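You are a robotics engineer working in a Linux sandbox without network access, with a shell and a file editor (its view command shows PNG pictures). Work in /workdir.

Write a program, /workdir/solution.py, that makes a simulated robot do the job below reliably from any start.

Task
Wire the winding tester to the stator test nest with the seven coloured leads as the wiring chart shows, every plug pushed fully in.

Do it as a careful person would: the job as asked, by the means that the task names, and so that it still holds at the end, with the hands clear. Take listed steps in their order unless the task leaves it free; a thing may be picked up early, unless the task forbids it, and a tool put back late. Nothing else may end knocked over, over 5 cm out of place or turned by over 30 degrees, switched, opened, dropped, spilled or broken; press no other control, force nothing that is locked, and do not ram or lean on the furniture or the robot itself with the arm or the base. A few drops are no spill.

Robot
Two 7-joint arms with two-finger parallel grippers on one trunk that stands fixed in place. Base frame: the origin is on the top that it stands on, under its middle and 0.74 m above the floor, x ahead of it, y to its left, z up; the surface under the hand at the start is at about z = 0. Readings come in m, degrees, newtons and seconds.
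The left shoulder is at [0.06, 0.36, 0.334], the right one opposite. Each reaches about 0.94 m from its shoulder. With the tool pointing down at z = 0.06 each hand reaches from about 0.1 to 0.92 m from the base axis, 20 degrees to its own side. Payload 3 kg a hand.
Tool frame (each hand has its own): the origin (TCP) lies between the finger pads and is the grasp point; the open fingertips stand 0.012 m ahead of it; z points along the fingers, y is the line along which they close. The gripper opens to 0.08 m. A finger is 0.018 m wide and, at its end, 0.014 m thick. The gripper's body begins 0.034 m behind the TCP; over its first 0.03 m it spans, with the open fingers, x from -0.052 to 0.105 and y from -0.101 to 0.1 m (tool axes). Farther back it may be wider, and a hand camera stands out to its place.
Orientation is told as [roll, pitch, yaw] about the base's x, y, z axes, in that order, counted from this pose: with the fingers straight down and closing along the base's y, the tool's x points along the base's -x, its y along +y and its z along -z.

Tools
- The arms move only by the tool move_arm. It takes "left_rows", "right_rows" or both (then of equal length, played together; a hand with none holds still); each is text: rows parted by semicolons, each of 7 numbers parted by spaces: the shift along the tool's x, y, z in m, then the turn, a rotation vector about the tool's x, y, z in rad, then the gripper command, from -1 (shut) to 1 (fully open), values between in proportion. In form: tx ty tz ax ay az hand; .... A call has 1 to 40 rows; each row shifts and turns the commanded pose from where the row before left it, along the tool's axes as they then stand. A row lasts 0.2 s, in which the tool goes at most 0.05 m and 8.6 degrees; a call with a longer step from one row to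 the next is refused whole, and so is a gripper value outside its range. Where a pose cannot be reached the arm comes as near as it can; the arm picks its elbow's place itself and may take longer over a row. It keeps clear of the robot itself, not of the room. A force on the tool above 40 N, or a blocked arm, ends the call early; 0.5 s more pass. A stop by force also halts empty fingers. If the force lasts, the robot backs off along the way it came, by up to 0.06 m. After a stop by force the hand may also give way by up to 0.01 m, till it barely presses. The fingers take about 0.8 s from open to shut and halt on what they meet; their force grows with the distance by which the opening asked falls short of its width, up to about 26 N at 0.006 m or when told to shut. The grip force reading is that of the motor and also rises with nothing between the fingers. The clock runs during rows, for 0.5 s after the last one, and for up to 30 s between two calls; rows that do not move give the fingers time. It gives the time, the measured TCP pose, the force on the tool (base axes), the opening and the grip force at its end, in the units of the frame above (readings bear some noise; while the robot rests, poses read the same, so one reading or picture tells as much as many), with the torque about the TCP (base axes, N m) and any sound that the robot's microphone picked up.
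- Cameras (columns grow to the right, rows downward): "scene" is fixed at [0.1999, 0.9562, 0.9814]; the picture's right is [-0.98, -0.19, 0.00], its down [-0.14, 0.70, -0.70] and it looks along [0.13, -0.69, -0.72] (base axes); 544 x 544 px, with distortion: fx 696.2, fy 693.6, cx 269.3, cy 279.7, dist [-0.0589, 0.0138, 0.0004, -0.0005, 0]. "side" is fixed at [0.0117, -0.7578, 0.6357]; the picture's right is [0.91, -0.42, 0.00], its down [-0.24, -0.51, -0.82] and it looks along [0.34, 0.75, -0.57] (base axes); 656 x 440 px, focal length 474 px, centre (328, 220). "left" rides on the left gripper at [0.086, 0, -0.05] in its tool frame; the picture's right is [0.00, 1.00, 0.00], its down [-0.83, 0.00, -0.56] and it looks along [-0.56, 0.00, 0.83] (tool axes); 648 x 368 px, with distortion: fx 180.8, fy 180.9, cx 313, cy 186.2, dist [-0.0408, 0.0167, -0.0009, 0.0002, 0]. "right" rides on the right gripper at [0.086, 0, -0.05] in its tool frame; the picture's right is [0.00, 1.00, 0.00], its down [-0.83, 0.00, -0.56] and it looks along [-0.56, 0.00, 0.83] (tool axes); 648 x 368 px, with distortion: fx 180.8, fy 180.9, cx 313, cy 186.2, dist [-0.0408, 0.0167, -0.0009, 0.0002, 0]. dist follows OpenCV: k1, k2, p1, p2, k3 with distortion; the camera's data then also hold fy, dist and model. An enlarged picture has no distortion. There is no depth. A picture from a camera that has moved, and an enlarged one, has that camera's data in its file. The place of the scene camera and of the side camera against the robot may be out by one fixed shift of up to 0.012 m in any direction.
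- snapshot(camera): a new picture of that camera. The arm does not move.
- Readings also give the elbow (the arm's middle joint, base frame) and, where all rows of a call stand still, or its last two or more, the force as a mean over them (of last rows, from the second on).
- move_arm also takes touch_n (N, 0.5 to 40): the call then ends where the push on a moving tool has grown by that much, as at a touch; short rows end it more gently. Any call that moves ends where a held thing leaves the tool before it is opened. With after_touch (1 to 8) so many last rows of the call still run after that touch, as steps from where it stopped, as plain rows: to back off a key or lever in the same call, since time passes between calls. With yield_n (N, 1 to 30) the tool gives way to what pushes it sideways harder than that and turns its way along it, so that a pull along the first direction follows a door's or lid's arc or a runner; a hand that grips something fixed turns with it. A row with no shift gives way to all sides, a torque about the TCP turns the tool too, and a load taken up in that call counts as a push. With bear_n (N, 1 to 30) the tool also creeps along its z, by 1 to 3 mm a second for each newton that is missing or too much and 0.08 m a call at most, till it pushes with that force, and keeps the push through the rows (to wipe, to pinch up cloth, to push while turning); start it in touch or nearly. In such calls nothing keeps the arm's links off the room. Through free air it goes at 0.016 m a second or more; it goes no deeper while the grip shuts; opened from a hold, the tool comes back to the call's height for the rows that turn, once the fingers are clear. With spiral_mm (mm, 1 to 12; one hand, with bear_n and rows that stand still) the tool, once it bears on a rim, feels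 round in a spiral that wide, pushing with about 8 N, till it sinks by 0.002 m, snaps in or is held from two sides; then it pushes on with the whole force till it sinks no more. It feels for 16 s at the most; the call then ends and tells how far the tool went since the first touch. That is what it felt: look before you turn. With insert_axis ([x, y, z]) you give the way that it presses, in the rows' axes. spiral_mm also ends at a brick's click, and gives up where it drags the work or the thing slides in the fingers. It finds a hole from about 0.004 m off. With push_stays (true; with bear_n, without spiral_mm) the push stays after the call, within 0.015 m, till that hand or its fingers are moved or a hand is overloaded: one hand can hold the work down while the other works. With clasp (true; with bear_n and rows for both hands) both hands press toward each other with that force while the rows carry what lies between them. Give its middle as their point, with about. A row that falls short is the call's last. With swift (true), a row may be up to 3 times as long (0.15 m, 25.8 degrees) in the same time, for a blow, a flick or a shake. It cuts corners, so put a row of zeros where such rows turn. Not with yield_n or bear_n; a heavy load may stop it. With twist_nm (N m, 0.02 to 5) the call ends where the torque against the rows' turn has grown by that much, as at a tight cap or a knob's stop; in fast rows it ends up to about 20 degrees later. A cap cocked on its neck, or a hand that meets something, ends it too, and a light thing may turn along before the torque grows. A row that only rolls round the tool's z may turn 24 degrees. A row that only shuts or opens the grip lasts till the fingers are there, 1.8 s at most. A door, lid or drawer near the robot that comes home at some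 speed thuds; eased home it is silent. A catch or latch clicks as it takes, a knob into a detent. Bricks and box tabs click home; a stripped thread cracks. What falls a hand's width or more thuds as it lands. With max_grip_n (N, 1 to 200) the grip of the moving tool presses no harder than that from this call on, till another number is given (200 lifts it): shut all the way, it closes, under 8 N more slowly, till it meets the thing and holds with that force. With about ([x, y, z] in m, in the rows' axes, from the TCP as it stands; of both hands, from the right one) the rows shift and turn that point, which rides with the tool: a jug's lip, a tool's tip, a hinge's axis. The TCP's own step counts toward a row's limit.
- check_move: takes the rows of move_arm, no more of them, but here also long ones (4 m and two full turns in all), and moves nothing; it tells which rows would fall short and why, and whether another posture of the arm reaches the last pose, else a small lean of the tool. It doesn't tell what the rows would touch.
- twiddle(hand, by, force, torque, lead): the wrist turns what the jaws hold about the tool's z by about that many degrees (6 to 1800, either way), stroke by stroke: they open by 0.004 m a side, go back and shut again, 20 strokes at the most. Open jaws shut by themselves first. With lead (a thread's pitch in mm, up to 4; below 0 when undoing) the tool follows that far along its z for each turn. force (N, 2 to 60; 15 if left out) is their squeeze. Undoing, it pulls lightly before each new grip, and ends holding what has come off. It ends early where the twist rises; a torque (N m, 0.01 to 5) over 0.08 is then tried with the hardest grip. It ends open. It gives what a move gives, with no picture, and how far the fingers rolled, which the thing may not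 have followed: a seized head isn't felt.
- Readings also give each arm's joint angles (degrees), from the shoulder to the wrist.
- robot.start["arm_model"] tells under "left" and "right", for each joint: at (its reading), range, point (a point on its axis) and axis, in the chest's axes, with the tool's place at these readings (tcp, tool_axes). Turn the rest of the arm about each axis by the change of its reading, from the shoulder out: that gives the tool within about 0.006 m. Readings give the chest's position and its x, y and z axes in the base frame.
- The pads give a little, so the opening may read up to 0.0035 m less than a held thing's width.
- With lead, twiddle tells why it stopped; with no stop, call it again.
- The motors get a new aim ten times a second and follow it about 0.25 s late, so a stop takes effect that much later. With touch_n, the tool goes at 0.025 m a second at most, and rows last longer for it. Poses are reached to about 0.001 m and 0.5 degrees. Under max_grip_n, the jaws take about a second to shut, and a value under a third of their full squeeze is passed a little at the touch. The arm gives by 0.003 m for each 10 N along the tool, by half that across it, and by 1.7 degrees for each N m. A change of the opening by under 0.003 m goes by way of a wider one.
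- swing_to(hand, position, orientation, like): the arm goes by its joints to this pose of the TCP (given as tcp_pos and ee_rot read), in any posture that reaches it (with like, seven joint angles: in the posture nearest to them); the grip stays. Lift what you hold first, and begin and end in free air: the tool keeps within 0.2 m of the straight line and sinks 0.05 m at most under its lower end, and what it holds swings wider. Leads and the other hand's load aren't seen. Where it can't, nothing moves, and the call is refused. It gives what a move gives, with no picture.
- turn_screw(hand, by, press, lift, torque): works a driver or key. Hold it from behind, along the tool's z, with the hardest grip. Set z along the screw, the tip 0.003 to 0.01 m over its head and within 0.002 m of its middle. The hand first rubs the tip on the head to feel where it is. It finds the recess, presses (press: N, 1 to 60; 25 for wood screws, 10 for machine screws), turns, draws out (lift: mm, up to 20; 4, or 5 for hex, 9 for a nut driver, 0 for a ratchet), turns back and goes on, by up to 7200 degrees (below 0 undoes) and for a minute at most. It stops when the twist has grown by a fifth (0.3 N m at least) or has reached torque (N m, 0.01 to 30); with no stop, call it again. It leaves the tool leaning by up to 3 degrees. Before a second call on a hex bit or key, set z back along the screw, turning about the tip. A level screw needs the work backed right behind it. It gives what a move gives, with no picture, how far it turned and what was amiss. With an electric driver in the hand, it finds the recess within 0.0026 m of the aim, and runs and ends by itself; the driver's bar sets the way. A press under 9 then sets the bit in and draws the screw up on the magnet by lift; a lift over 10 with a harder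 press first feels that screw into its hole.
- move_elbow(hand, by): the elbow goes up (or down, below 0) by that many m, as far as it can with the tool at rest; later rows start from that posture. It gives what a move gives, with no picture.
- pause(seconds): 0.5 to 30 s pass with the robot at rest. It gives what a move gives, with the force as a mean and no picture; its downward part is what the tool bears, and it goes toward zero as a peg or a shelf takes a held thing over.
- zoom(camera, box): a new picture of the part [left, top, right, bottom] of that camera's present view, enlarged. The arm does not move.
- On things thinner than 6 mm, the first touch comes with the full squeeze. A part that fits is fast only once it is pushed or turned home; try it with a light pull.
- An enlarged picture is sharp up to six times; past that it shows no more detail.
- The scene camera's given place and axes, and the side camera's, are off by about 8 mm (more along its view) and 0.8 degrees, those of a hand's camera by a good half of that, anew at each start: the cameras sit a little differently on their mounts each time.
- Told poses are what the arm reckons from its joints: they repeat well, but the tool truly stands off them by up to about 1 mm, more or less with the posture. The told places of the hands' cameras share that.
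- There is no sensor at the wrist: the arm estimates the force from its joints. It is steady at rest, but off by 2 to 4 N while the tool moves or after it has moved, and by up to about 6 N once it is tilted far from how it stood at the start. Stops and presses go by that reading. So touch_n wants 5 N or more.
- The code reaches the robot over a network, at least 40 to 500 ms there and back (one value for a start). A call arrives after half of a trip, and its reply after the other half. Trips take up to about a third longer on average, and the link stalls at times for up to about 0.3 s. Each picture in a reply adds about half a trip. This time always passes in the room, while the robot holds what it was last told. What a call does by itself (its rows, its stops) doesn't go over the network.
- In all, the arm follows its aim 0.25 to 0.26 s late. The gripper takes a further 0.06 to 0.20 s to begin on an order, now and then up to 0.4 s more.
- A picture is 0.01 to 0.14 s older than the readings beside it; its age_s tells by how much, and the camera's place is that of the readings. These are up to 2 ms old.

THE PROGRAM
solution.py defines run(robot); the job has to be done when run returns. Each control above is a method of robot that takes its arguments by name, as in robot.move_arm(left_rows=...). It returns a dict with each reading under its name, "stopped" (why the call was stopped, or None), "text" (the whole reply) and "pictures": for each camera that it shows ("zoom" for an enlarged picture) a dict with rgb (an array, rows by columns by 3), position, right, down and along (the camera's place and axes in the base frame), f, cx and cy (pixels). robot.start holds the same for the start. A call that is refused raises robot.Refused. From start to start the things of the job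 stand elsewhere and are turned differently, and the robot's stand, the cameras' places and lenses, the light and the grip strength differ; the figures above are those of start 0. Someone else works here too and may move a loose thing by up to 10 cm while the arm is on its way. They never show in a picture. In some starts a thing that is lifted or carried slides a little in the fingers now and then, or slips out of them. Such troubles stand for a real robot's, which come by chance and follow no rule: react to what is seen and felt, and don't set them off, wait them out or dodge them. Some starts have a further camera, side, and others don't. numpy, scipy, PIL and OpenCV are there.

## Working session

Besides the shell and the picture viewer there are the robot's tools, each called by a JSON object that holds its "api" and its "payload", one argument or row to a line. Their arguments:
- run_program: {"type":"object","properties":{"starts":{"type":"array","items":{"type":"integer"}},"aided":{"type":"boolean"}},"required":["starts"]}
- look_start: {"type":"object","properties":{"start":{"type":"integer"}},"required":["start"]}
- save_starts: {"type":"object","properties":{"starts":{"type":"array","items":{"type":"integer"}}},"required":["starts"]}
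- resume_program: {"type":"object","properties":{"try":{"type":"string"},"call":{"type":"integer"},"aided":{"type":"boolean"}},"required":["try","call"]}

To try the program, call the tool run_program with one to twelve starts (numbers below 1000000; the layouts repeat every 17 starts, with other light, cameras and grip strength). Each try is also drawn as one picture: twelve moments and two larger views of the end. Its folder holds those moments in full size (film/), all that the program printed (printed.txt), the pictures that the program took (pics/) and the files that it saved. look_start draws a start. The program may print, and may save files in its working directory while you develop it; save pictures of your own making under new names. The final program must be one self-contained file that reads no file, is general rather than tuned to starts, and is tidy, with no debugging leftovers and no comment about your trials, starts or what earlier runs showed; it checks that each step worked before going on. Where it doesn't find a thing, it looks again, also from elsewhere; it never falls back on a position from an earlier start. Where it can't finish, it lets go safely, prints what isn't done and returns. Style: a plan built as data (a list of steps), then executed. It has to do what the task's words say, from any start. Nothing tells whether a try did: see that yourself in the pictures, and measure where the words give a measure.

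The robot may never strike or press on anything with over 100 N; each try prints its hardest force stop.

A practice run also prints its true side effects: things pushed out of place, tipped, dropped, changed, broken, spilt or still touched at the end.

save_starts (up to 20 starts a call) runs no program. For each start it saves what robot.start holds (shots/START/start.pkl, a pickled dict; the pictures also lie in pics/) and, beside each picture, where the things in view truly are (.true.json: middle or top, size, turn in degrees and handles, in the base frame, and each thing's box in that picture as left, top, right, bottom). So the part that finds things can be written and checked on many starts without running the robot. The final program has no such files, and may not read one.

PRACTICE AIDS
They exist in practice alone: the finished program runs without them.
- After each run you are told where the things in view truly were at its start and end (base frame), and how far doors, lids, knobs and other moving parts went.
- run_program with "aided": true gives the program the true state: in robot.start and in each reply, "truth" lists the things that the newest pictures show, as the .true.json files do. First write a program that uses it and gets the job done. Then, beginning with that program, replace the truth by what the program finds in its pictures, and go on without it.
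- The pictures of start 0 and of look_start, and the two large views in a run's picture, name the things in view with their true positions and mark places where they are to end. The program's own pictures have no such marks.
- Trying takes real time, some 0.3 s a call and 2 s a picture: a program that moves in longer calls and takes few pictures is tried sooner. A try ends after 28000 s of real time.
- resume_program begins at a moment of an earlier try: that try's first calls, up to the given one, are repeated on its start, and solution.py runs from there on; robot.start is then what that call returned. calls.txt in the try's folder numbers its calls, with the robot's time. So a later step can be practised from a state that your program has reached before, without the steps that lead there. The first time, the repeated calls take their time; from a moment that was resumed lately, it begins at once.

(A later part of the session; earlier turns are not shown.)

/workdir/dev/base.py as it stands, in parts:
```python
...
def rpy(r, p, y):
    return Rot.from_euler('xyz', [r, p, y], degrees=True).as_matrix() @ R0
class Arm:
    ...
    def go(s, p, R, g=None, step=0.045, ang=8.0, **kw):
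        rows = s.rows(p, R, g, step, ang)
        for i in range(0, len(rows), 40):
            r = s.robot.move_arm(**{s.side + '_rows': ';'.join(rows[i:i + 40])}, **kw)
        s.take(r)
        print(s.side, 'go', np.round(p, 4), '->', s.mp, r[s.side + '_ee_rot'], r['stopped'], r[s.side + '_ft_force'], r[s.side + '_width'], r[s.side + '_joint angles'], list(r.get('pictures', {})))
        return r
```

{"api": "run_program", "payload": {
  "starts": [0],
  "aided": true
}}

```text
start 0: the program ran to its end; ended at 16 s after 17 calls; force stops 0; side effects: none; picture: runs/002_start0/film.png
truly, at the start (base frame, m): white test lead middle [0.135, 0.035, 0.003]; white plug middle [0.187, 0.3, 0.006], turned 160.0 degrees; white plug middle [0.083, -0.23, 0.006], turned 108.0 degrees; red test lead middle [0.212, -0.038, 0.003]; red plug middle [0.243, 0.228, 0.006], turned -159.0 degrees; red plug middle [0.19, -0.307, 0.006], turned -21.0 degrees; green test lead middle [0.241, -0.123, 0.003]; green plug middle [0.163, 0.133, 0.006], turned -156.0 degrees; green plug middle [0.291, -0.386, 0.006], turned 18.0 degrees; black test lead middle [0.306, 0.008, 0.003]; black plug middle [0.305, 0.278, 0.006], turned 173.0 degrees; black plug middle [0.308, -0.262, 0.006], turned 84.0 degrees; yellow test lead middle [0.329, -0.08, 0.003]; yellow plug middle [0.327, 0.19, 0.006], turned 8.0 degrees; yellow plug middle [0.33, -0.35, 0.006], turned 166.0 degrees; orange test lead middle [0.386, 0.091, 0.003]
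truly, at the end (base frame, m): white test lead middle [0.135, 0.035, 0.003]; white plug middle [0.187, 0.3, 0.006], turned 160.0 degrees; white plug middle [0.083, -0.23, 0.006], turned 108.0 degrees; red test lead middle [0.212, -0.038, 0.003]; red plug middle [0.243, 0.228, 0.006], turned -159.0 degrees; red plug middle [0.19, -0.307, 0.006], turned -21.0 degrees; green test lead middle [0.241, -0.123, 0.003]; green plug middle [0.163, 0.133, 0.006], turned -156.0 degrees; green plug middle [0.291, -0.386, 0.006], turned 18.0 degrees; black test lead middle [0.306, 0.008, 0.003]; black plug middle [0.305, 0.278, 0.006], turned 173.0 degrees; black plug middle [0.308, -0.262, 0.006], turned 84.0 degrees; yellow test lead middle [0.329, -0.08, 0.003]; yellow plug middle [0.327, 0.19, 0.006], turned 8.0 degrees; yellow plug middle [0.33, -0.35, 0.006], turned 166.0 degrees; orange test lead middle [0.386, 0.091, 0.003]
left go [0.36 0.15 0.3 ] -> [0.3595 0.1502 0.2998] [-0.1, -0.2, 0.0] None [0.8, -0.4, -0.2] 0.08 [22.9, -31.1, 11.8, 153.7, 7.2, 56.9, 29.1] []
time_s: 1.6
left_tcp_pos: [0.3595, 0.1502, 0.2998]
left_ee_rot: [-0.1, -0.2, 0.0]
left_ft_force: [0.8, -0.4, -0.2]
left_ft_torque: [0.0, -0.06, 0.08]
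left_width: 0.08
left_finger_force: 0.1
left_joint angles: [22.9, -31.1, 11.8, 153.7, 7.2, 56.9, 29.1]
left_elbow: [-0.033, 0.3808, 0.646]
right_tcp_pos: [0.5357, -0.3508, 0.2977]
right_ee_rot: [0.0, 0.0, 0.0]
right_ft_force: [-1.2, 0.7, -0.4]
right_ft_torque: [-0.06, -0.16, -0.08]
right_width: 0.08
right_finger_force: 0.0
right_joint angles: [0.1, -9.9, 1.0, 135.2, 0.2, 54.7, 0.9]
right_elbow: [0.0869, -0.3582, 0.66]
left joints allow a turn about the tool's z of: [290.0, -130.0]
chest position: [0.0001, -0.0, 0.3338]
chest axes: [[1.0, 0.0001, 0.0], [-0.0001, 1.0, 0.0], [0.0, 0.0, 1.0]]
right go [ 0.36 -0.2   0.3 ] -> [ 0.3599 -0.2003  0.2999] [-0.1, -0.2, -0.1] None [0.5, -1.0, 1.0] 0.08 [13.0, -37.1, 14.9, 157.5, 10.1, 59.0, 19.8] []
left go [0.4  0.08 0.08] -> [0.3995 0.0798 0.0804] [0.0, -14.9, 0.2] None [-0.6, 1.3, -0.7] 0.08 [25.7, 13.6, 7.6, 148.7, -62.3, 11.2, 93.9] []
2.83 times; it has an f, cx and cy of its own
{'position': array([0.3028, 0.0795, 0.1074]), 'right': array([-3.e-03,  1.e+00,  2.e-04]), 'down': array([0.6544, 0.0018, 0.7562]), 'along': array([ 0.7562,  0.0024, -0.6544]), 'f': 510.9, 'cx': 327.0, 'cy': 47.1, 'age_s': 0.025, 'rgb': (372, 648, 3)}
{'position': array([0.3028, 0.0795, 0.1074]), 'right': array([-3.e-03,  1.e+00,  3.e-04]), 'down': array([0.6543, 0.0018, 0.7562]), 'along': array([ 0.7562,  0.0025, -0.6543]), 'f': 1070.2, 'cx': 318.0, 'cy': -81.7, 'age_s': 0.041, 'rgb': (372, 648, 3)}
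{'position': array([0.3029, 0.0795, 0.1074]), 'right': array([-3.e-03,  1.e+00,  3.e-04]), 'down': array([0.6542, 0.0017, 0.7563]), 'along': array([ 0.7563,  0.0025, -0.6543]), 'f': 609.3, 'cx': 320.5, 'cy': -46.6, 'age_s': 0.037, 'rgb': (372, 648, 3)}
left go [0.36 0.25 0.3 ] -> [0.3596 0.2504 0.3002] [-0.2, -0.2, 0.2] None [-0.6, -0.5, -2.4] 0.08 [21.4, -40.8, -1.3, 160.8, -0.9, 59.8, 21.0] []
right go [ 0.4  -0.15  0.08] -> [ 0.4001 -0.15    0.0798] [0.1, -15.2, -0.1] None [-1.1, -0.9, -0.5] 0.08 [-9.1, 12.4, 31.0, 153.2, -81.6, 11.7, 100.6] []
right go [ 0.3 -0.3  0.1] -> [ 0.2988 -0.3005  0.0999] [0.3, 19.7, 0.2] None [-1.1, -0.2, -0.6] 0.08 [-28.1, -13.1, 45.5, 169.9, 22.5, 41.1, -4.9] []
```

```bash
cd /workdir; ls runs/002_start0 runs/002_start0/pics runs/002_start0/film; cat runs/002_start0/calls.txt | cut -c1-150
cat > dev/mont.py <<'EOF'
import sys,cv2,numpy as np,os
def mont(files,out,cols=2,scale=1.0,label=True):
    ims=[]
    for f in files:
        im=cv2.imread(f) if isinstance(f,str) else f.copy()
        if scale!=1: im=cv2.resize(im,None,fx=scale,fy=scale,interpolation=cv2.INTER_AREA if scale<1 else cv2.INTER_CUBIC)
        if label and isinstance(f,str): cv2.putText(im,os.path.basename(f)[:-4],(3,14),0,0.5,(0,0,255),1)
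        ims.append(im)
    H=max(i.shape[0] for i in ims);W=max(i.shape[1] for i in ims)
    ims=[cv2.copyMakeBorder(i,0,H-i.shape[0],0,W-i.shape[1],0) for i in ims]
    while len(ims)%cols: ims.append(np.zeros_like(ims[0]))
    cv2.imwrite(out,np.vstack([np.hstack(ims[r:r+cols]) for r in range(0,len(ims),cols)]))
if __name__=='__main__':
    mont(sys.argv[3:],'pics/m.png',int(sys.argv[1]),float(sys.argv[2]))
EOF
python3 dev/mont.py 3 1 $(ls runs/002_start0/pics/*.png | grep -v 000_)
```

```text
runs/002_start0:
calls.txt
film
film.png
pics
printed.txt
solution.py

runs/002_start0/film:
00_0s.png
01_0s.png
02_6s.png
03_6s.png
04_6s.png
05_6s.png
06_12s.png
07_12s.png
08_12s.png
09_12s.png
10_16s.png
11_16s.png

runs/002_start0/pics:
000_left.json
000_left.png
000_right.json
000_right.png
000_scene.json
000_scene.png
000_side.json
000_side.png
003_left.json
003_left.png
004_right.json
004_right.png
007_left.json
007_left.png
008_zoom.json
008_zoom.png
009_zoom.json
009_zoom.png
010_zoom.json
010_zoom.png
014_right.json
014_right.png
015_zoom.json
015_zoom.png
017_right.json
017_right.png
018_zoom.json
018_zoom.png
019_zoom.json
019_zoom.png
1 1.6 s move_arm
2 3.5 s move_arm
3 3.7 s snapshot
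4 4.0 s snapshot
5 6.1 s move_arm
6 6.3 s snapshot
7 6.7 s zoom
8 7.0 s zoom
9 7.3 s zoom
10 9.5 s move_arm
11 12.1 s move_arm
12 12.3 s snapshot
13 12.6 s zoom
14 14.9 s move_arm
15 15.1 s snapshot
16 15.3 s zoom
17 15.6 s zoom
```

View /workdir/pics/m.png

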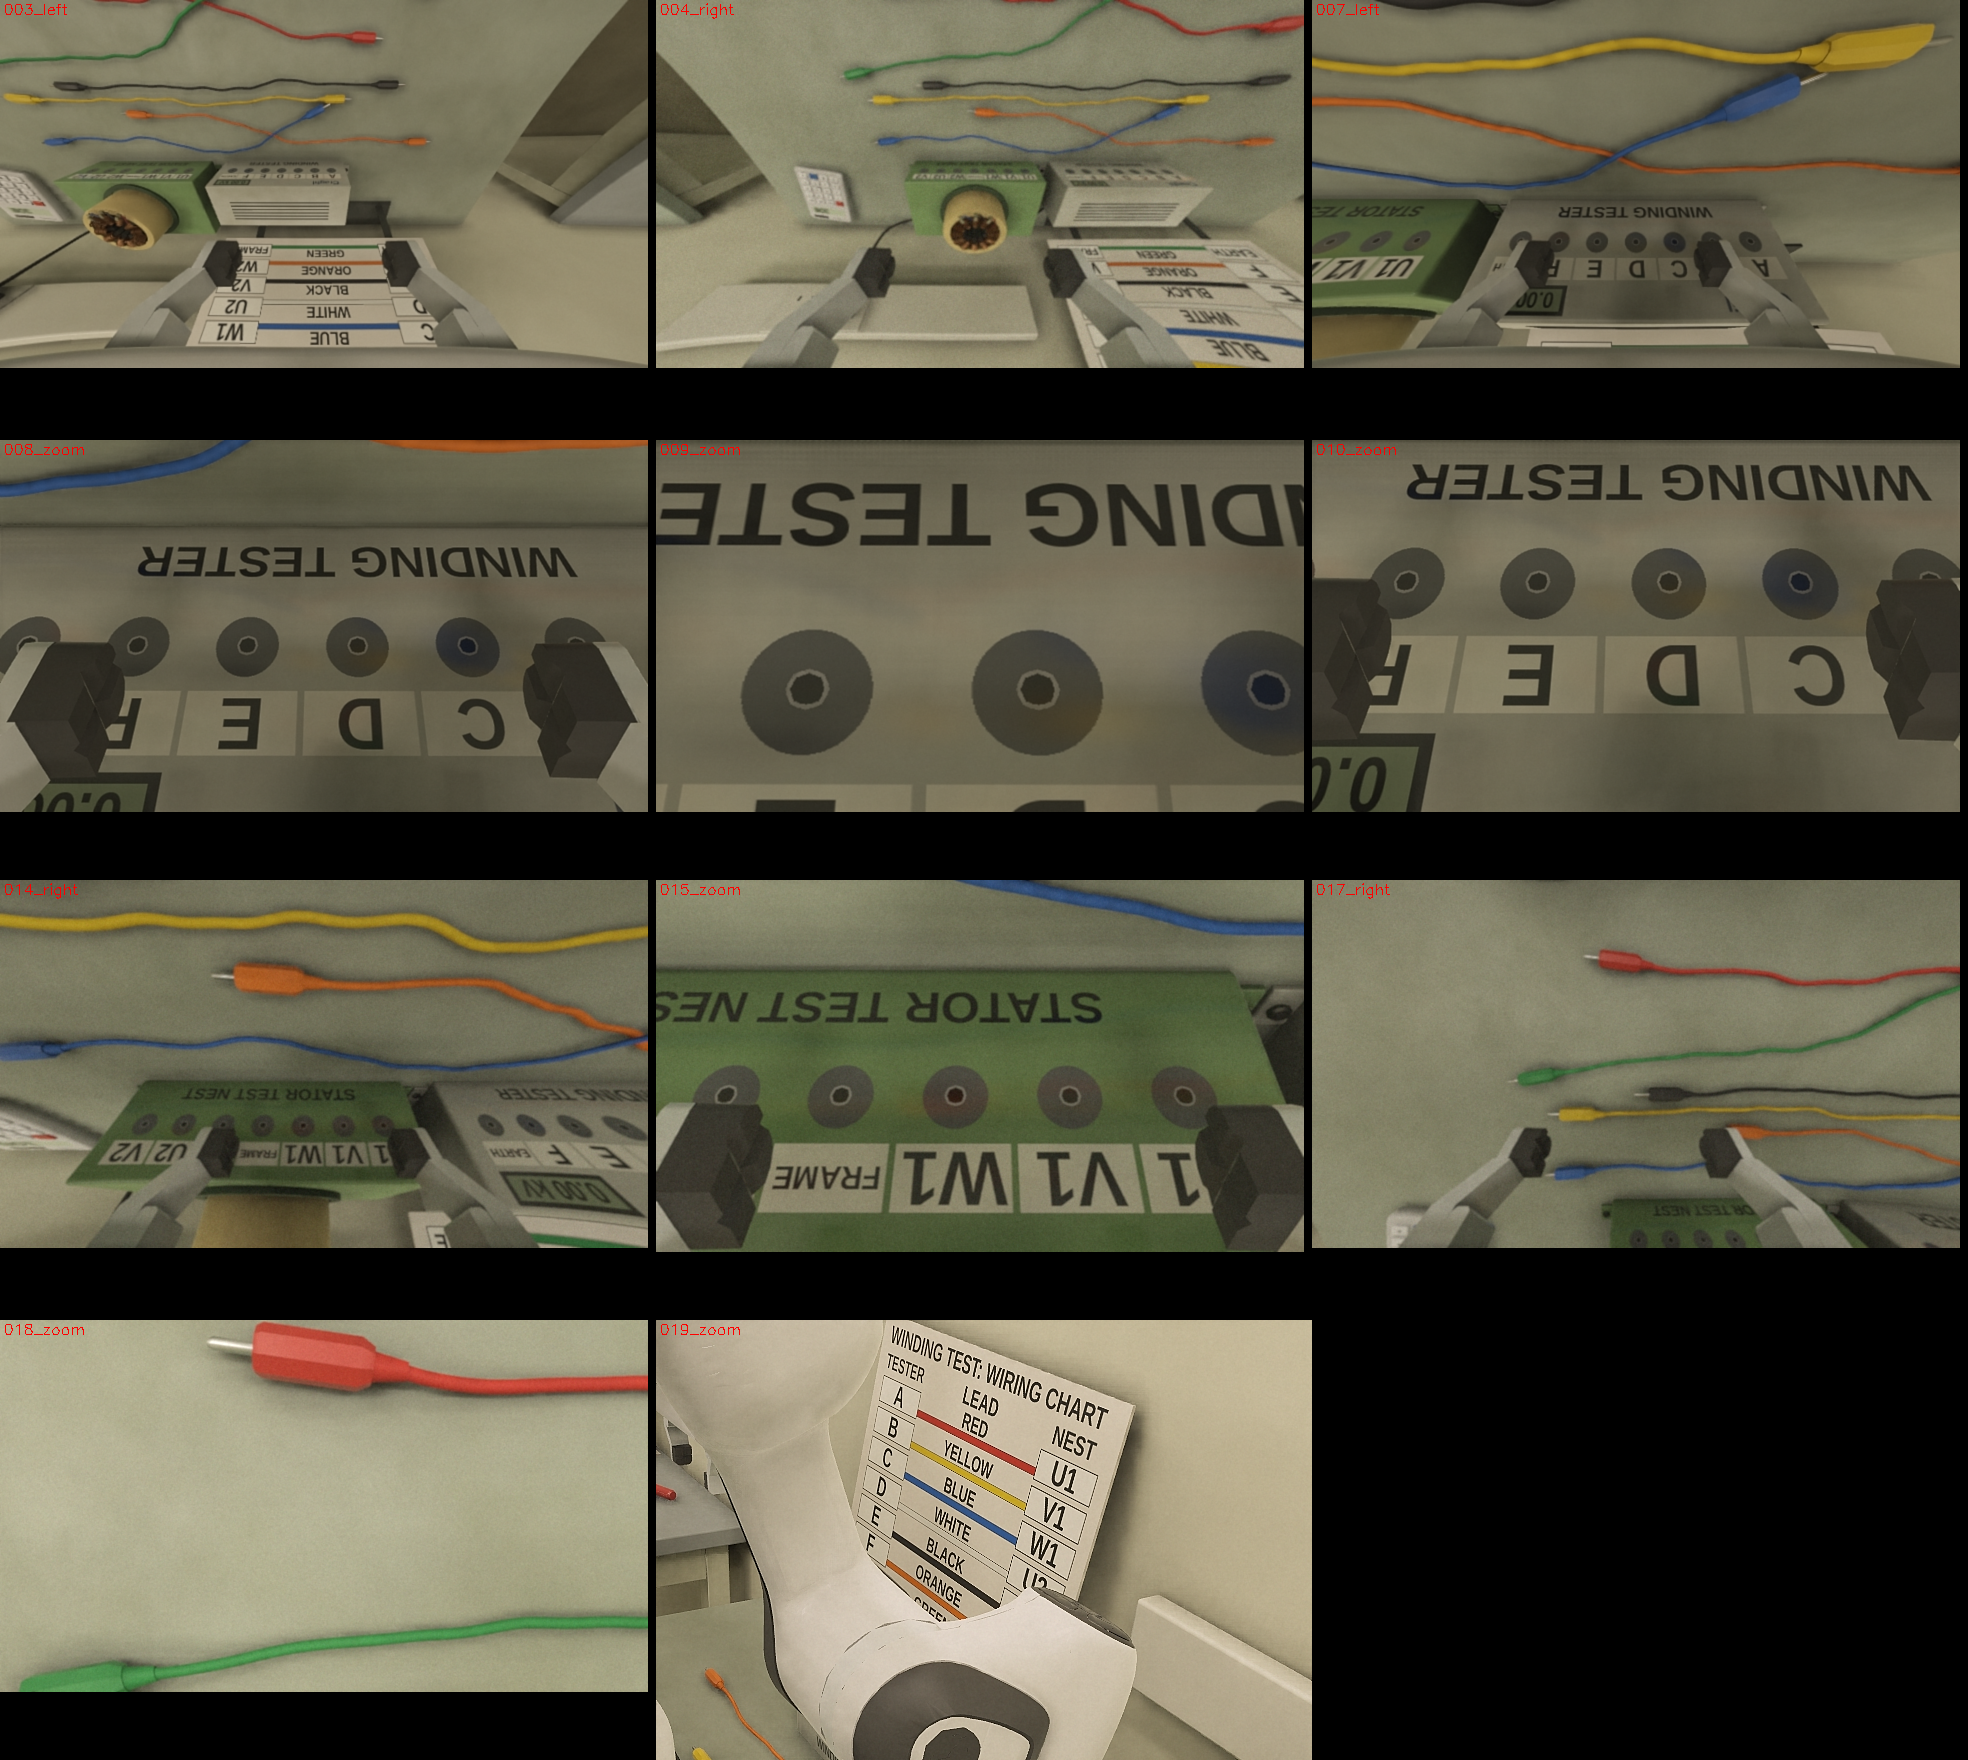

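```bash
cd /workdir; cat >> dev/base.py <<'EOF'
def project(pic, P):
    d = np.asarray(P, float) - np.asarray(pic['position'])
    z = d @ np.asarray(pic['along']); zz = np.maximum(z, 1e-6)
    x, y = d @ np.asarray(pic['right']) / zz, d @ np.asarray(pic['down']) / zz
    if pic.get('dist') is not None:
        k1, k2, p1, p2, k3 = pic['dist']; r2 = x * x + y * y; k = 1 + r2 * (k1 + r2 * (k2 + r2 * k3))
        x, y = x * k + 2 * p1 * x * y + p2 * (r2 + 2 * x * x), y * k + p1 * (r2 + 2 * y * y) + 2 * p2 * x * y
    uv = np.stack([pic['f'] * x + pic['cx'], pic.get('fy', pic['f']) * y + pic['cy']], -1)
    return np.where((z > 1e-3)[..., None], uv, -1e4)
def zoom_at(robot, cam, pic, P, mag):
    h, w = pic['rgb'].shape[:2]
    u, v = project(pic, P); a, b = w / mag / 2, h / mag / 2
    u, v = np.clip(u, a, w - a), np.clip(v, b, h - b)
    return robot.zoom(camera=cam, box=[int(u - a), int(v - b), int(u + a), int(v + b)])['pictures']['zoom']
EOF
cat dev/base.py > solution.py; cat >> solution.py <<'EOF'
def run(robot):
    L, R = Arm(robot, 'left'), Arm(robot, 'right')
    R.go([0.36, -0.3, 0.30], rpy(0, 0, 0))
    for p, pit in [([0.36, 0.12, 0.12], 0), ([0.38, 0.02, 0.10], 0), ([0.36, -0.1, 0.12], 0)]:
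        L.go(p, rpy(0, pit, 0))
        pic = robot.snapshot(camera='left')['pictures']['left']
        zoom_at(robot, 'left', pic, [0.47, 0.07, 0.05], 2.5)
        zoom_at(robot, 'left', pic, [0.47, -0.17, 0.05], 2.5)
    # look at the other hand
    L.go([0.30, 0.05, 0.16], rpy(0, 0, 0))
    L.go([0.30, 0.05, 0.16], rpy(0, 0, -90) @ Rot.from_euler('y', 20, degrees=True).as_matrix())
    R.go([0.30, -0.25, 0.10], rpy(0, 0, 0), g=-0.67)
    pic = robot.snapshot(camera='left')['pictures']['left']
    zoom_at(robot, 'left', pic, R.p + [0, 0, 0.05], 3)
    zoom_at(robot, 'left', pic, R.p + [0, 0, 0.01], 6)
    R.go([0.30, -0.2, 0.10], rpy(0, 0, -90))
    pic = robot.snapshot(camera='left')['pictures']['left']
    zoom_at(robot, 'left', pic, R.p + [0, 0, 0.05], 3)
    zoom_at(robot, 'left', pic, R.p + [0, 0, 0.01], 6)
    R.go([0.30, -0.15, 0.10], rpy(0, 0, 0))
    R.go([0.30, -0.13, 0.10], rpy(0, 0, 90))
    pic = robot.snapshot(camera='left')['pictures']['left']
    zoom_at(robot, 'left', pic, R.p + [0, 0, 0.05], 3)
    zoom_at(robot, 'left', pic, R.p + [0, 0, 0.01], 6)
    pic = robot.snapshot(camera='right')['pictures']['right']
    zoom_at(robot, 'right', pic, R.p, 4)
EOF
```

```text
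(no output)
```

{"api": "run_program", "payload": {
  "starts": [0]
}}

```text
start 0: the program ran to its end; ended at 28 s after 30 calls; force stops 0; side effects: none; picture: runs/003_start0/film.png
truly, at the start (base frame, m): white test lead middle [0.135, 0.035, 0.003]; white plug middle [0.187, 0.3, 0.006], turned 160.0 degrees; white plug middle [0.083, -0.23, 0.006], turned 108.0 degrees; red test lead middle [0.212, -0.038, 0.003]; red plug middle [0.243, 0.228, 0.006], turned -159.0 degrees; red plug middle [0.19, -0.307, 0.006], turned -21.0 degrees; green test lead middle [0.241, -0.123, 0.003]; green plug middle [0.163, 0.133, 0.006], turned -156.0 degrees; green plug middle [0.291, -0.386, 0.006], turned 18.0 degrees; black test lead middle [0.306, 0.008, 0.003]; black plug middle [0.305, 0.278, 0.006], turned 173.0 degrees; black plug middle [0.308, -0.262, 0.006], turned 84.0 degrees; yellow test lead middle [0.329, -0.08, 0.003]; yellow plug middle [0.327, 0.19, 0.006], turned 8.0 degrees; yellow plug middle [0.33, -0.35, 0.006], turned 166.0 degrees; orange test lead middle [0.386, 0.091, 0.003]
truly, at the end (base frame, m): white test lead middle [0.135, 0.035, 0.003]; white plug middle [0.187, 0.3, 0.006], turned 160.0 degrees; white plug middle [0.083, -0.23, 0.006], turned 108.0 degrees; red test lead middle [0.212, -0.038, 0.003]; red plug middle [0.243, 0.228, 0.006], turned -159.0 degrees; red plug middle [0.19, -0.307, 0.006], turned -21.0 degrees; green test lead middle [0.241, -0.123, 0.003]; green plug middle [0.163, 0.133, 0.006], turned -156.0 degrees; green plug middle [0.291, -0.386, 0.006], turned 18.0 degrees; black test lead middle [0.306, 0.008, 0.003]; black plug middle [0.305, 0.278, 0.006], turned 173.0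 degrees; black plug middle [0.308, -0.262, 0.006], turned 84.0 degrees; yellow test lead middle [0.329, -0.08, 0.003]; yellow plug middle [0.327, 0.19, 0.006], turned 8.0 degrees; yellow plug middle [0.33, -0.35, 0.006], turned 166.0 degrees; orange test lead middle [0.386, 0.091, 0.003]
right go [ 0.36 -0.3   0.3 ] -> [ 0.3602 -0.2998  0.3   ] [0.0, -0.3, -0.1] None [1.0, 2.7, -1.1] 0.08 [5.5, -44.0, 5.9, 162.6, 4.6, 61.1, 7.6] []
left go [0.36 0.12 0.12] -> [0.3594 0.1203 0.12  ] [0.0, -0.2, 0.0] None [1.1, 0.7, -0.3] 0.08 [23.3, -1.4, 15.6, 159.4, 0.8, 21.9, 38.2] []
left go [0.38 0.02 0.1 ] -> [0.3795 0.0201 0.0996] [0.2, 0.0, -0.1] None [-0.6, 1.4, -0.8] 0.08 [28.9, 13.0, 16.5, 143.6, -9.2, 24.3, 53.4] []
left go [ 0.36 -0.1   0.12] -> [ 0.3596 -0.1005  0.1197] [0.2, 0.0, 0.0] None [0.4, 1.5, -0.3] 0.08 [38.4, 20.6, 18.1, 127.2, -11.5, 33.7, 65.0] []
left go [0.3  0.05 0.16] -> [0.2996 0.0506 0.1601] [-0.4, -0.2, -0.1] None [0.8, -0.7, -1.4] 0.08 [32.8, -8.3, 20.6, 157.8, 6.0, 29.7, 47.9] []
left go [0.3  0.05 0.16] -> [0.3    0.0502 0.1601] [-0.3, 20.1, -90.1] None [1.0, -0.8, -0.6] 0.08 [35.9, -0.3, 20.2, 145.5, -13.5, 52.6, -24.0] []
right go [ 0.3  -0.25  0.1 ] -> [ 0.3004 -0.2499  0.0994] [-0.2, 0.2, -0.1] None [-1.8, 1.6, 0.5] 0.0137 [-33.5, -40.7, 83.9, 173.1, 75.7, 42.0, -22.9] []
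right go [ 0.3 -0.2  0.1] -> [ 0.3    -0.2007  0.0997] [-0.1, 0.2, -90.2] None [-1.1, 0.0, 0.9] 0.0137 [-32.0, -49.7, 89.6, 168.6, 80.2, 50.9, 73.0] []
right go [ 0.3  -0.15  0.1 ] -> [ 0.3004 -0.1505  0.1003] [-0.2, 0.2, 0.3] None [1.7, -2.8, -1.4] 0.0137 [-30.3, -24.9, 87.0, 165.6, 59.2, 29.4, 0.4] []
right go [ 0.3  -0.13  0.1 ] -> [ 0.3002 -0.1307  0.1002] [0.0, 0.0, 90.2] None [-0.7, -0.2, 0.7] 0.0137 [-23.1, -10.2, 75.7, 166.6, 32.5, 18.6, -68.9] []
```

```bash
cd /workdir; ls runs/003*/pics/*.png; python3 dev/mont.py 3 1 $(ls runs/003_start0/pics/*.png | grep -v 000_ | tail -11)
```

```text
runs/003_start0/pics/000_left.png
runs/003_start0/pics/000_right.png
runs/003_start0/pics/000_scene.png
runs/003_start0/pics/000_side.png
runs/003_start0/pics/003_left.png
runs/003_start0/pics/004_zoom.png
runs/003_start0/pics/005_zoom.png
runs/003_start0/pics/008_left.png
runs/003_start0/pics/009_zoom.png
runs/003_start0/pics/010_zoom.png
runs/003_start0/pics/012_left.png
runs/003_start0/pics/013_zoom.png
runs/003_start0/pics/014_zoom.png
runs/003_start0/pics/019_left.png
runs/003_start0/pics/020_zoom.png
runs/003_start0/pics/021_zoom.png
runs/003_start0/pics/024_left.png
runs/003_start0/pics/025_zoom.png
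runs/003_start0/pics/026_zoom.png
runs/003_start0/pics/030_left.png
runs/003_start0/pics/031_zoom.png
runs/003_start0/pics/032_zoom.png
runs/003_start0/pics/033_right.png
runs/003_start0/pics/034_zoom.png
```

View /workdir/pics/m.png

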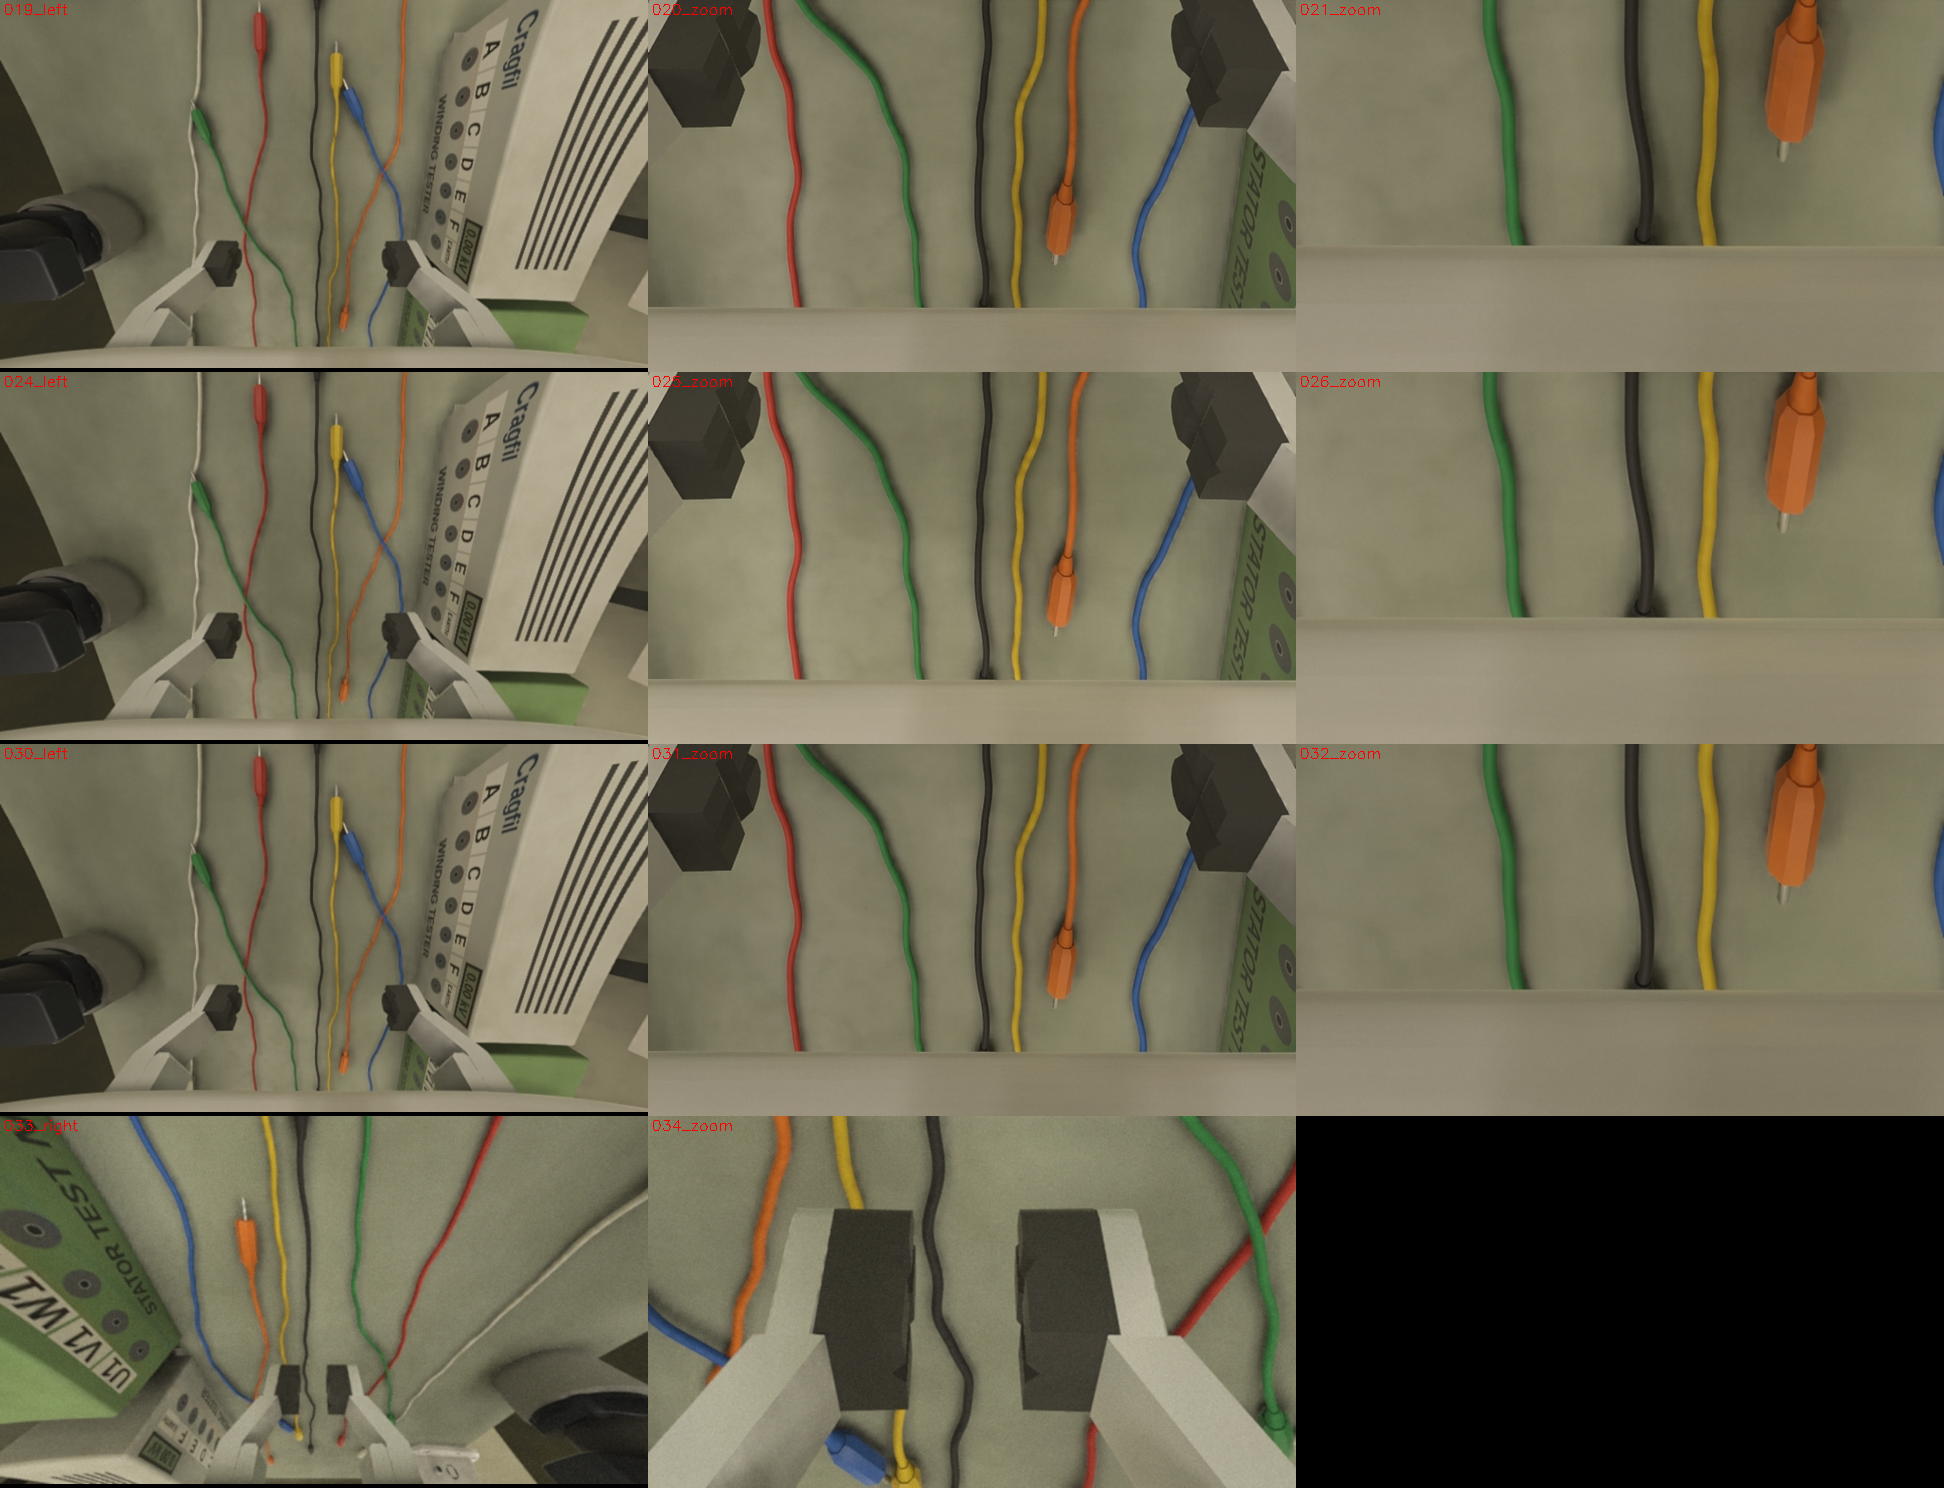

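```bash
cd /workdir; cat > dev/util.py <<'EOF'
import json,cv2,numpy as np,sys
sys.path.insert(0,'/workdir/dev')
from base import *
from mont import mont
def load(f):
    f=f.replace('.png','')
    p={k:(np.array(v) if isinstance(v,list) else v) for k,v in json.load(open(f+'.json')).items()}
    p['rgb']=cv2.imread(f+'.png')[:,:,::-1].copy(); return p
def ortho(pic,o,u,v,nu,nv,res):
    a,b=np.meshgrid(np.arange(nu)*res,np.arange(nv)*res)
    P=np.array(o)+a[...,None]*np.array(u)+b[...,None]*np.array(v)
    uv=project(pic,P).astype(np.float32)
    return cv2.remap(pic['rgb'],uv[...,0],uv[...,1],cv2.INTER_CUBIC)
def grid(im,step):
    im=im[:,:,::-1].copy(); o=im.copy()
    o[::step]=(0,255,255); o[:,::step]=(0,255,255)
    return cv2.addWeighted(im,.75,o,.25,0)
EOF
cat > /tmp/a.py <<'EOF'
import sys; sys.path.insert(0,'/workdir/dev')
from util import *
d='runs/003_start0/pics/'
ps=[load(d+n) for n in ['004_zoom','009_zoom','013_zoom','005_zoom','010_zoom','014_zoom']]
for x in np.arange(0.45,0.49,0.002):
    ims=[ortho(p,[x,0.2,0.12],[0,-1,0],[0,0,-1],480,130,0.001).astype(float).mean(2) for p in ps]
    def c(a,b,sl):
        a=a[60:105,sl];b=b[60:105,sl];m=(a>0)&(b>0);return round(np.corrcoef(a[m],b[m])[0,1],2)
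    print(round(x,3),c(ims[0],ims[1],slice(40,200)),c(ims[0],ims[2],slice(40,200)),c(ims[4],ims[5],slice(280,440)),c(ims[3],ims[5],slice(280,440)))
EOF
python3 /tmp/a.py
cat dev/base.py > solution.py; cat >> solution.py <<'EOF'
def run(robot):
    L, R = Arm(robot, 'left'), Arm(robot, 'right')
    R.go([0.36, -0.3, 0.30], rpy(0, 0, 0))
    L.go([0.32, 0.15, 0.25], rpy(0, 0, 0))
    L.go([0.32, 0.10, 0.15], rpy(0, -35, -90))
    R.go([0.32, -0.25, 0.10], rpy(0, 0, 0), g=-0.67)
    pic = robot.snapshot(camera='left')['pictures']['left']
    zoom_at(robot, 'left', pic, R.p + [0, 0, 0.06], 3)
    R.go([0.32, -0.2, 0.10], rpy(0, 0, -90))
    pic = robot.snapshot(camera='left')['pictures']['left']
    zoom_at(robot, 'left', pic, R.p + [0, 0, 0.06], 3)
    R.go([0.32, -0.15, 0.10], rpy(0, 0, 0))
    R.go([0.32, -0.13, 0.10], rpy(0, 0, 90))
    pic = robot.snapshot(camera='left')['pictures']['left']
    zoom_at(robot, 'left', pic, R.p + [0, 0, 0.06], 3)
    zoom_at(robot, 'left', pic, R.p + [0, 0, 0.01], 6)
EOF
```

```text
0.45 0.13 0.33 0.17 0.16
0.452 0.09 0.26 0.11 0.2
0.454 0.06 0.19 0.12 0.17
0.456 0.05 0.14 0.14 0.14
0.458 0.04 0.13 0.13 0.13
0.46 0.02 0.16 0.1 0.15
0.462 -0.01 0.24 0.1 0.11
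0.464 -0.02 0.29 0.11 0.11
0.466 -0.03 0.43 0.11 0.14
0.468 -0.04 0.49 0.13 0.15
0.47 -0.04 0.57 0.12 0.16
0.472 -0.06 0.67 0.13 0.18
0.474 -0.07 0.8 0.13 0.22
0.476 -0.09 0.67 0.11 0.18
0.478 -0.09 0.54 0.12 0.18
0.48 -0.1 0.47 0.13 0.11
0.482 -0.09 0.43 0.11 0.07
0.484 -0.09 0.38 0.08 0.06
0.486 -0.08 0.35 0.07 0.03
0.488 -0.1 0.38 0.07 0.01
```

{"api": "run_program", "payload": {
  "starts": [0],
  "aided": true
}}

```text
start 0: the program ran to its end; ended at 20 s after 14 calls; force stops 0; side effects: none; picture: runs/004_start0/film.png
truly, at the start (base frame, m): white test lead middle [0.135, 0.035, 0.003]; white plug middle [0.187, 0.3, 0.006], turned 160.0 degrees; white plug middle [0.083, -0.23, 0.006], turned 108.0 degrees; red test lead middle [0.212, -0.038, 0.003]; red plug middle [0.243, 0.228, 0.006], turned -159.0 degrees; red plug middle [0.19, -0.307, 0.006], turned -21.0 degrees; green test lead middle [0.241, -0.123, 0.003]; green plug middle [0.163, 0.133, 0.006], turned -156.0 degrees; green plug middle [0.291, -0.386, 0.006], turned 18.0 degrees; black test lead middle [0.306, 0.008, 0.003]; black plug middle [0.305, 0.278, 0.006], turned 173.0 degrees; black plug middle [0.308, -0.262, 0.006], turned 84.0 degrees; yellow test lead middle [0.329, -0.08, 0.003]; yellow plug middle [0.327, 0.19, 0.006], turned 8.0 degrees; yellow plug middle [0.33, -0.35, 0.006], turned 166.0 degrees; orange test lead middle [0.386, 0.091, 0.003]
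truly, at the end (base frame, m): white test lead middle [0.135, 0.035, 0.003]; white plug middle [0.187, 0.3, 0.006], turned 160.0 degrees; white plug middle [0.083, -0.23, 0.006], turned 108.0 degrees; red test lead middle [0.212, -0.038, 0.003]; red plug middle [0.243, 0.228, 0.006], turned -159.0 degrees; red plug middle [0.19, -0.307, 0.006], turned -21.0 degrees; green test lead middle [0.241, -0.123, 0.003]; green plug middle [0.163, 0.133, 0.006], turned -156.0 degrees; green plug middle [0.291, -0.386, 0.006], turned 18.0 degrees; black test lead middle [0.306, 0.008, 0.003]; black plug middle [0.305, 0.278, 0.006], turned 173.0 degrees; black plug middle [0.308, -0.262, 0.006], turned 84.0 degrees; yellow test lead middle [0.329, -0.08, 0.003]; yellow plug middle [0.327, 0.19, 0.006], turned 8.0 degrees; yellow plug middle [0.33, -0.35, 0.006], turned 166.0 degrees; orange test lead middle [0.386, 0.091, 0.003]
right go [ 0.36 -0.3   0.3 ] -> [ 0.3599 -0.2996  0.2995] [-0.1, -0.3, 0.0] None [1.1, 3.1, -1.4] 0.08 [5.5, -44.0, 5.9, 162.6, 4.6, 61.0, 7.6] []
left go [0.32 0.15 0.25] -> [0.3189 0.1498 0.2505] [-0.1, -0.2, 0.0] None [1.3, 0.3, -1.4] 0.08 [26.0, -33.2, 14.1, 162.9, 10.1, 49.7, 31.3] []
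left go [0.32 0.1  0.15] -> [0.3197 0.0991 0.1501] [0.1, -35.0, -90.2] None [1.5, 1.5, -1.7] 0.08 [110.6, -31.3, -71.6, 170.0, 48.6, -2.4, -103.2] []
right go [ 0.32 -0.25  0.1 ] -> [ 0.3198 -0.2504  0.0999] [-0.2, 0.2, 0.0] None [-2.0, 3.2, 0.1] 0.0137 [-25.1, -17.1, 63.4, 173.7, 47.5, 20.9, -8.3] []
right go [ 0.32 -0.2   0.1 ] -> [ 0.3199 -0.2002  0.0998] [0.2, -0.1, -90.2] None [-1.5, 0.1, -0.8] 0.0137 [-35.9, -27.8, 85.6, 167.6, 64.0, 30.9, 79.0] []
right go [ 0.32 -0.15  0.1 ] -> [ 0.3201 -0.1502  0.0997] [-0.1, 0.2, 0.0] None [-1.7, 1.6, 0.5] 0.0137 [-32.4, -12.2, 81.2, 165.7, 37.1, 20.3, 13.1] []
right go [ 0.32 -0.13  0.1 ] -> [ 0.3198 -0.1308  0.0995] [0.0, 0.2, 90.1] None [1.5, 0.1, -0.6] 0.0137 [-21.9, -4.2, 66.9, 165.3, 13.0, 16.8, -57.7] []
```

```bash
cd /workdir; ls runs/004_start0/pics/*zoom.png; cat > /tmp/a.py <<'EOF'
import sys,glob; sys.path.insert(0,'/workdir/dev')
from util import *
z=[load(f) for f in sorted(glob.glob('runs/004_start0/pics/*zoom.png'))]
ims=[]
for p,y in zip(z,[-0.25,-0.2,-0.1308]):
    ims.append(grid(ortho(p,[0.32+0.15,y,0.1+0.22],[-1,0,0],[0,0,-1],600,500,0.0005),20))
ims.append(grid(ortho(z[3],[0.32+0.03,-0.1308+0.009,0.1+0.03],[-1,0,0],[0,0,-1],600,500,0.0001),50))
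d='runs/003_start0/pics/'
ims2=[grid(ortho(load(d+n),[0.474,0.2,0.12],[0,-1,0],[0,0,-1],1920,520,0.00025),40) for n in ['004_zoom','014_zoom']]
mont(ims,'pics/m.png',2); mont(ims2,'pics/m2.png',1)
EOF
python3 /tmp/a.py
```

```text
runs/004_start0/pics/007_zoom.png
runs/004_start0/pics/011_zoom.png
runs/004_start0/pics/016_zoom.png
runs/004_start0/pics/017_zoom.png
```

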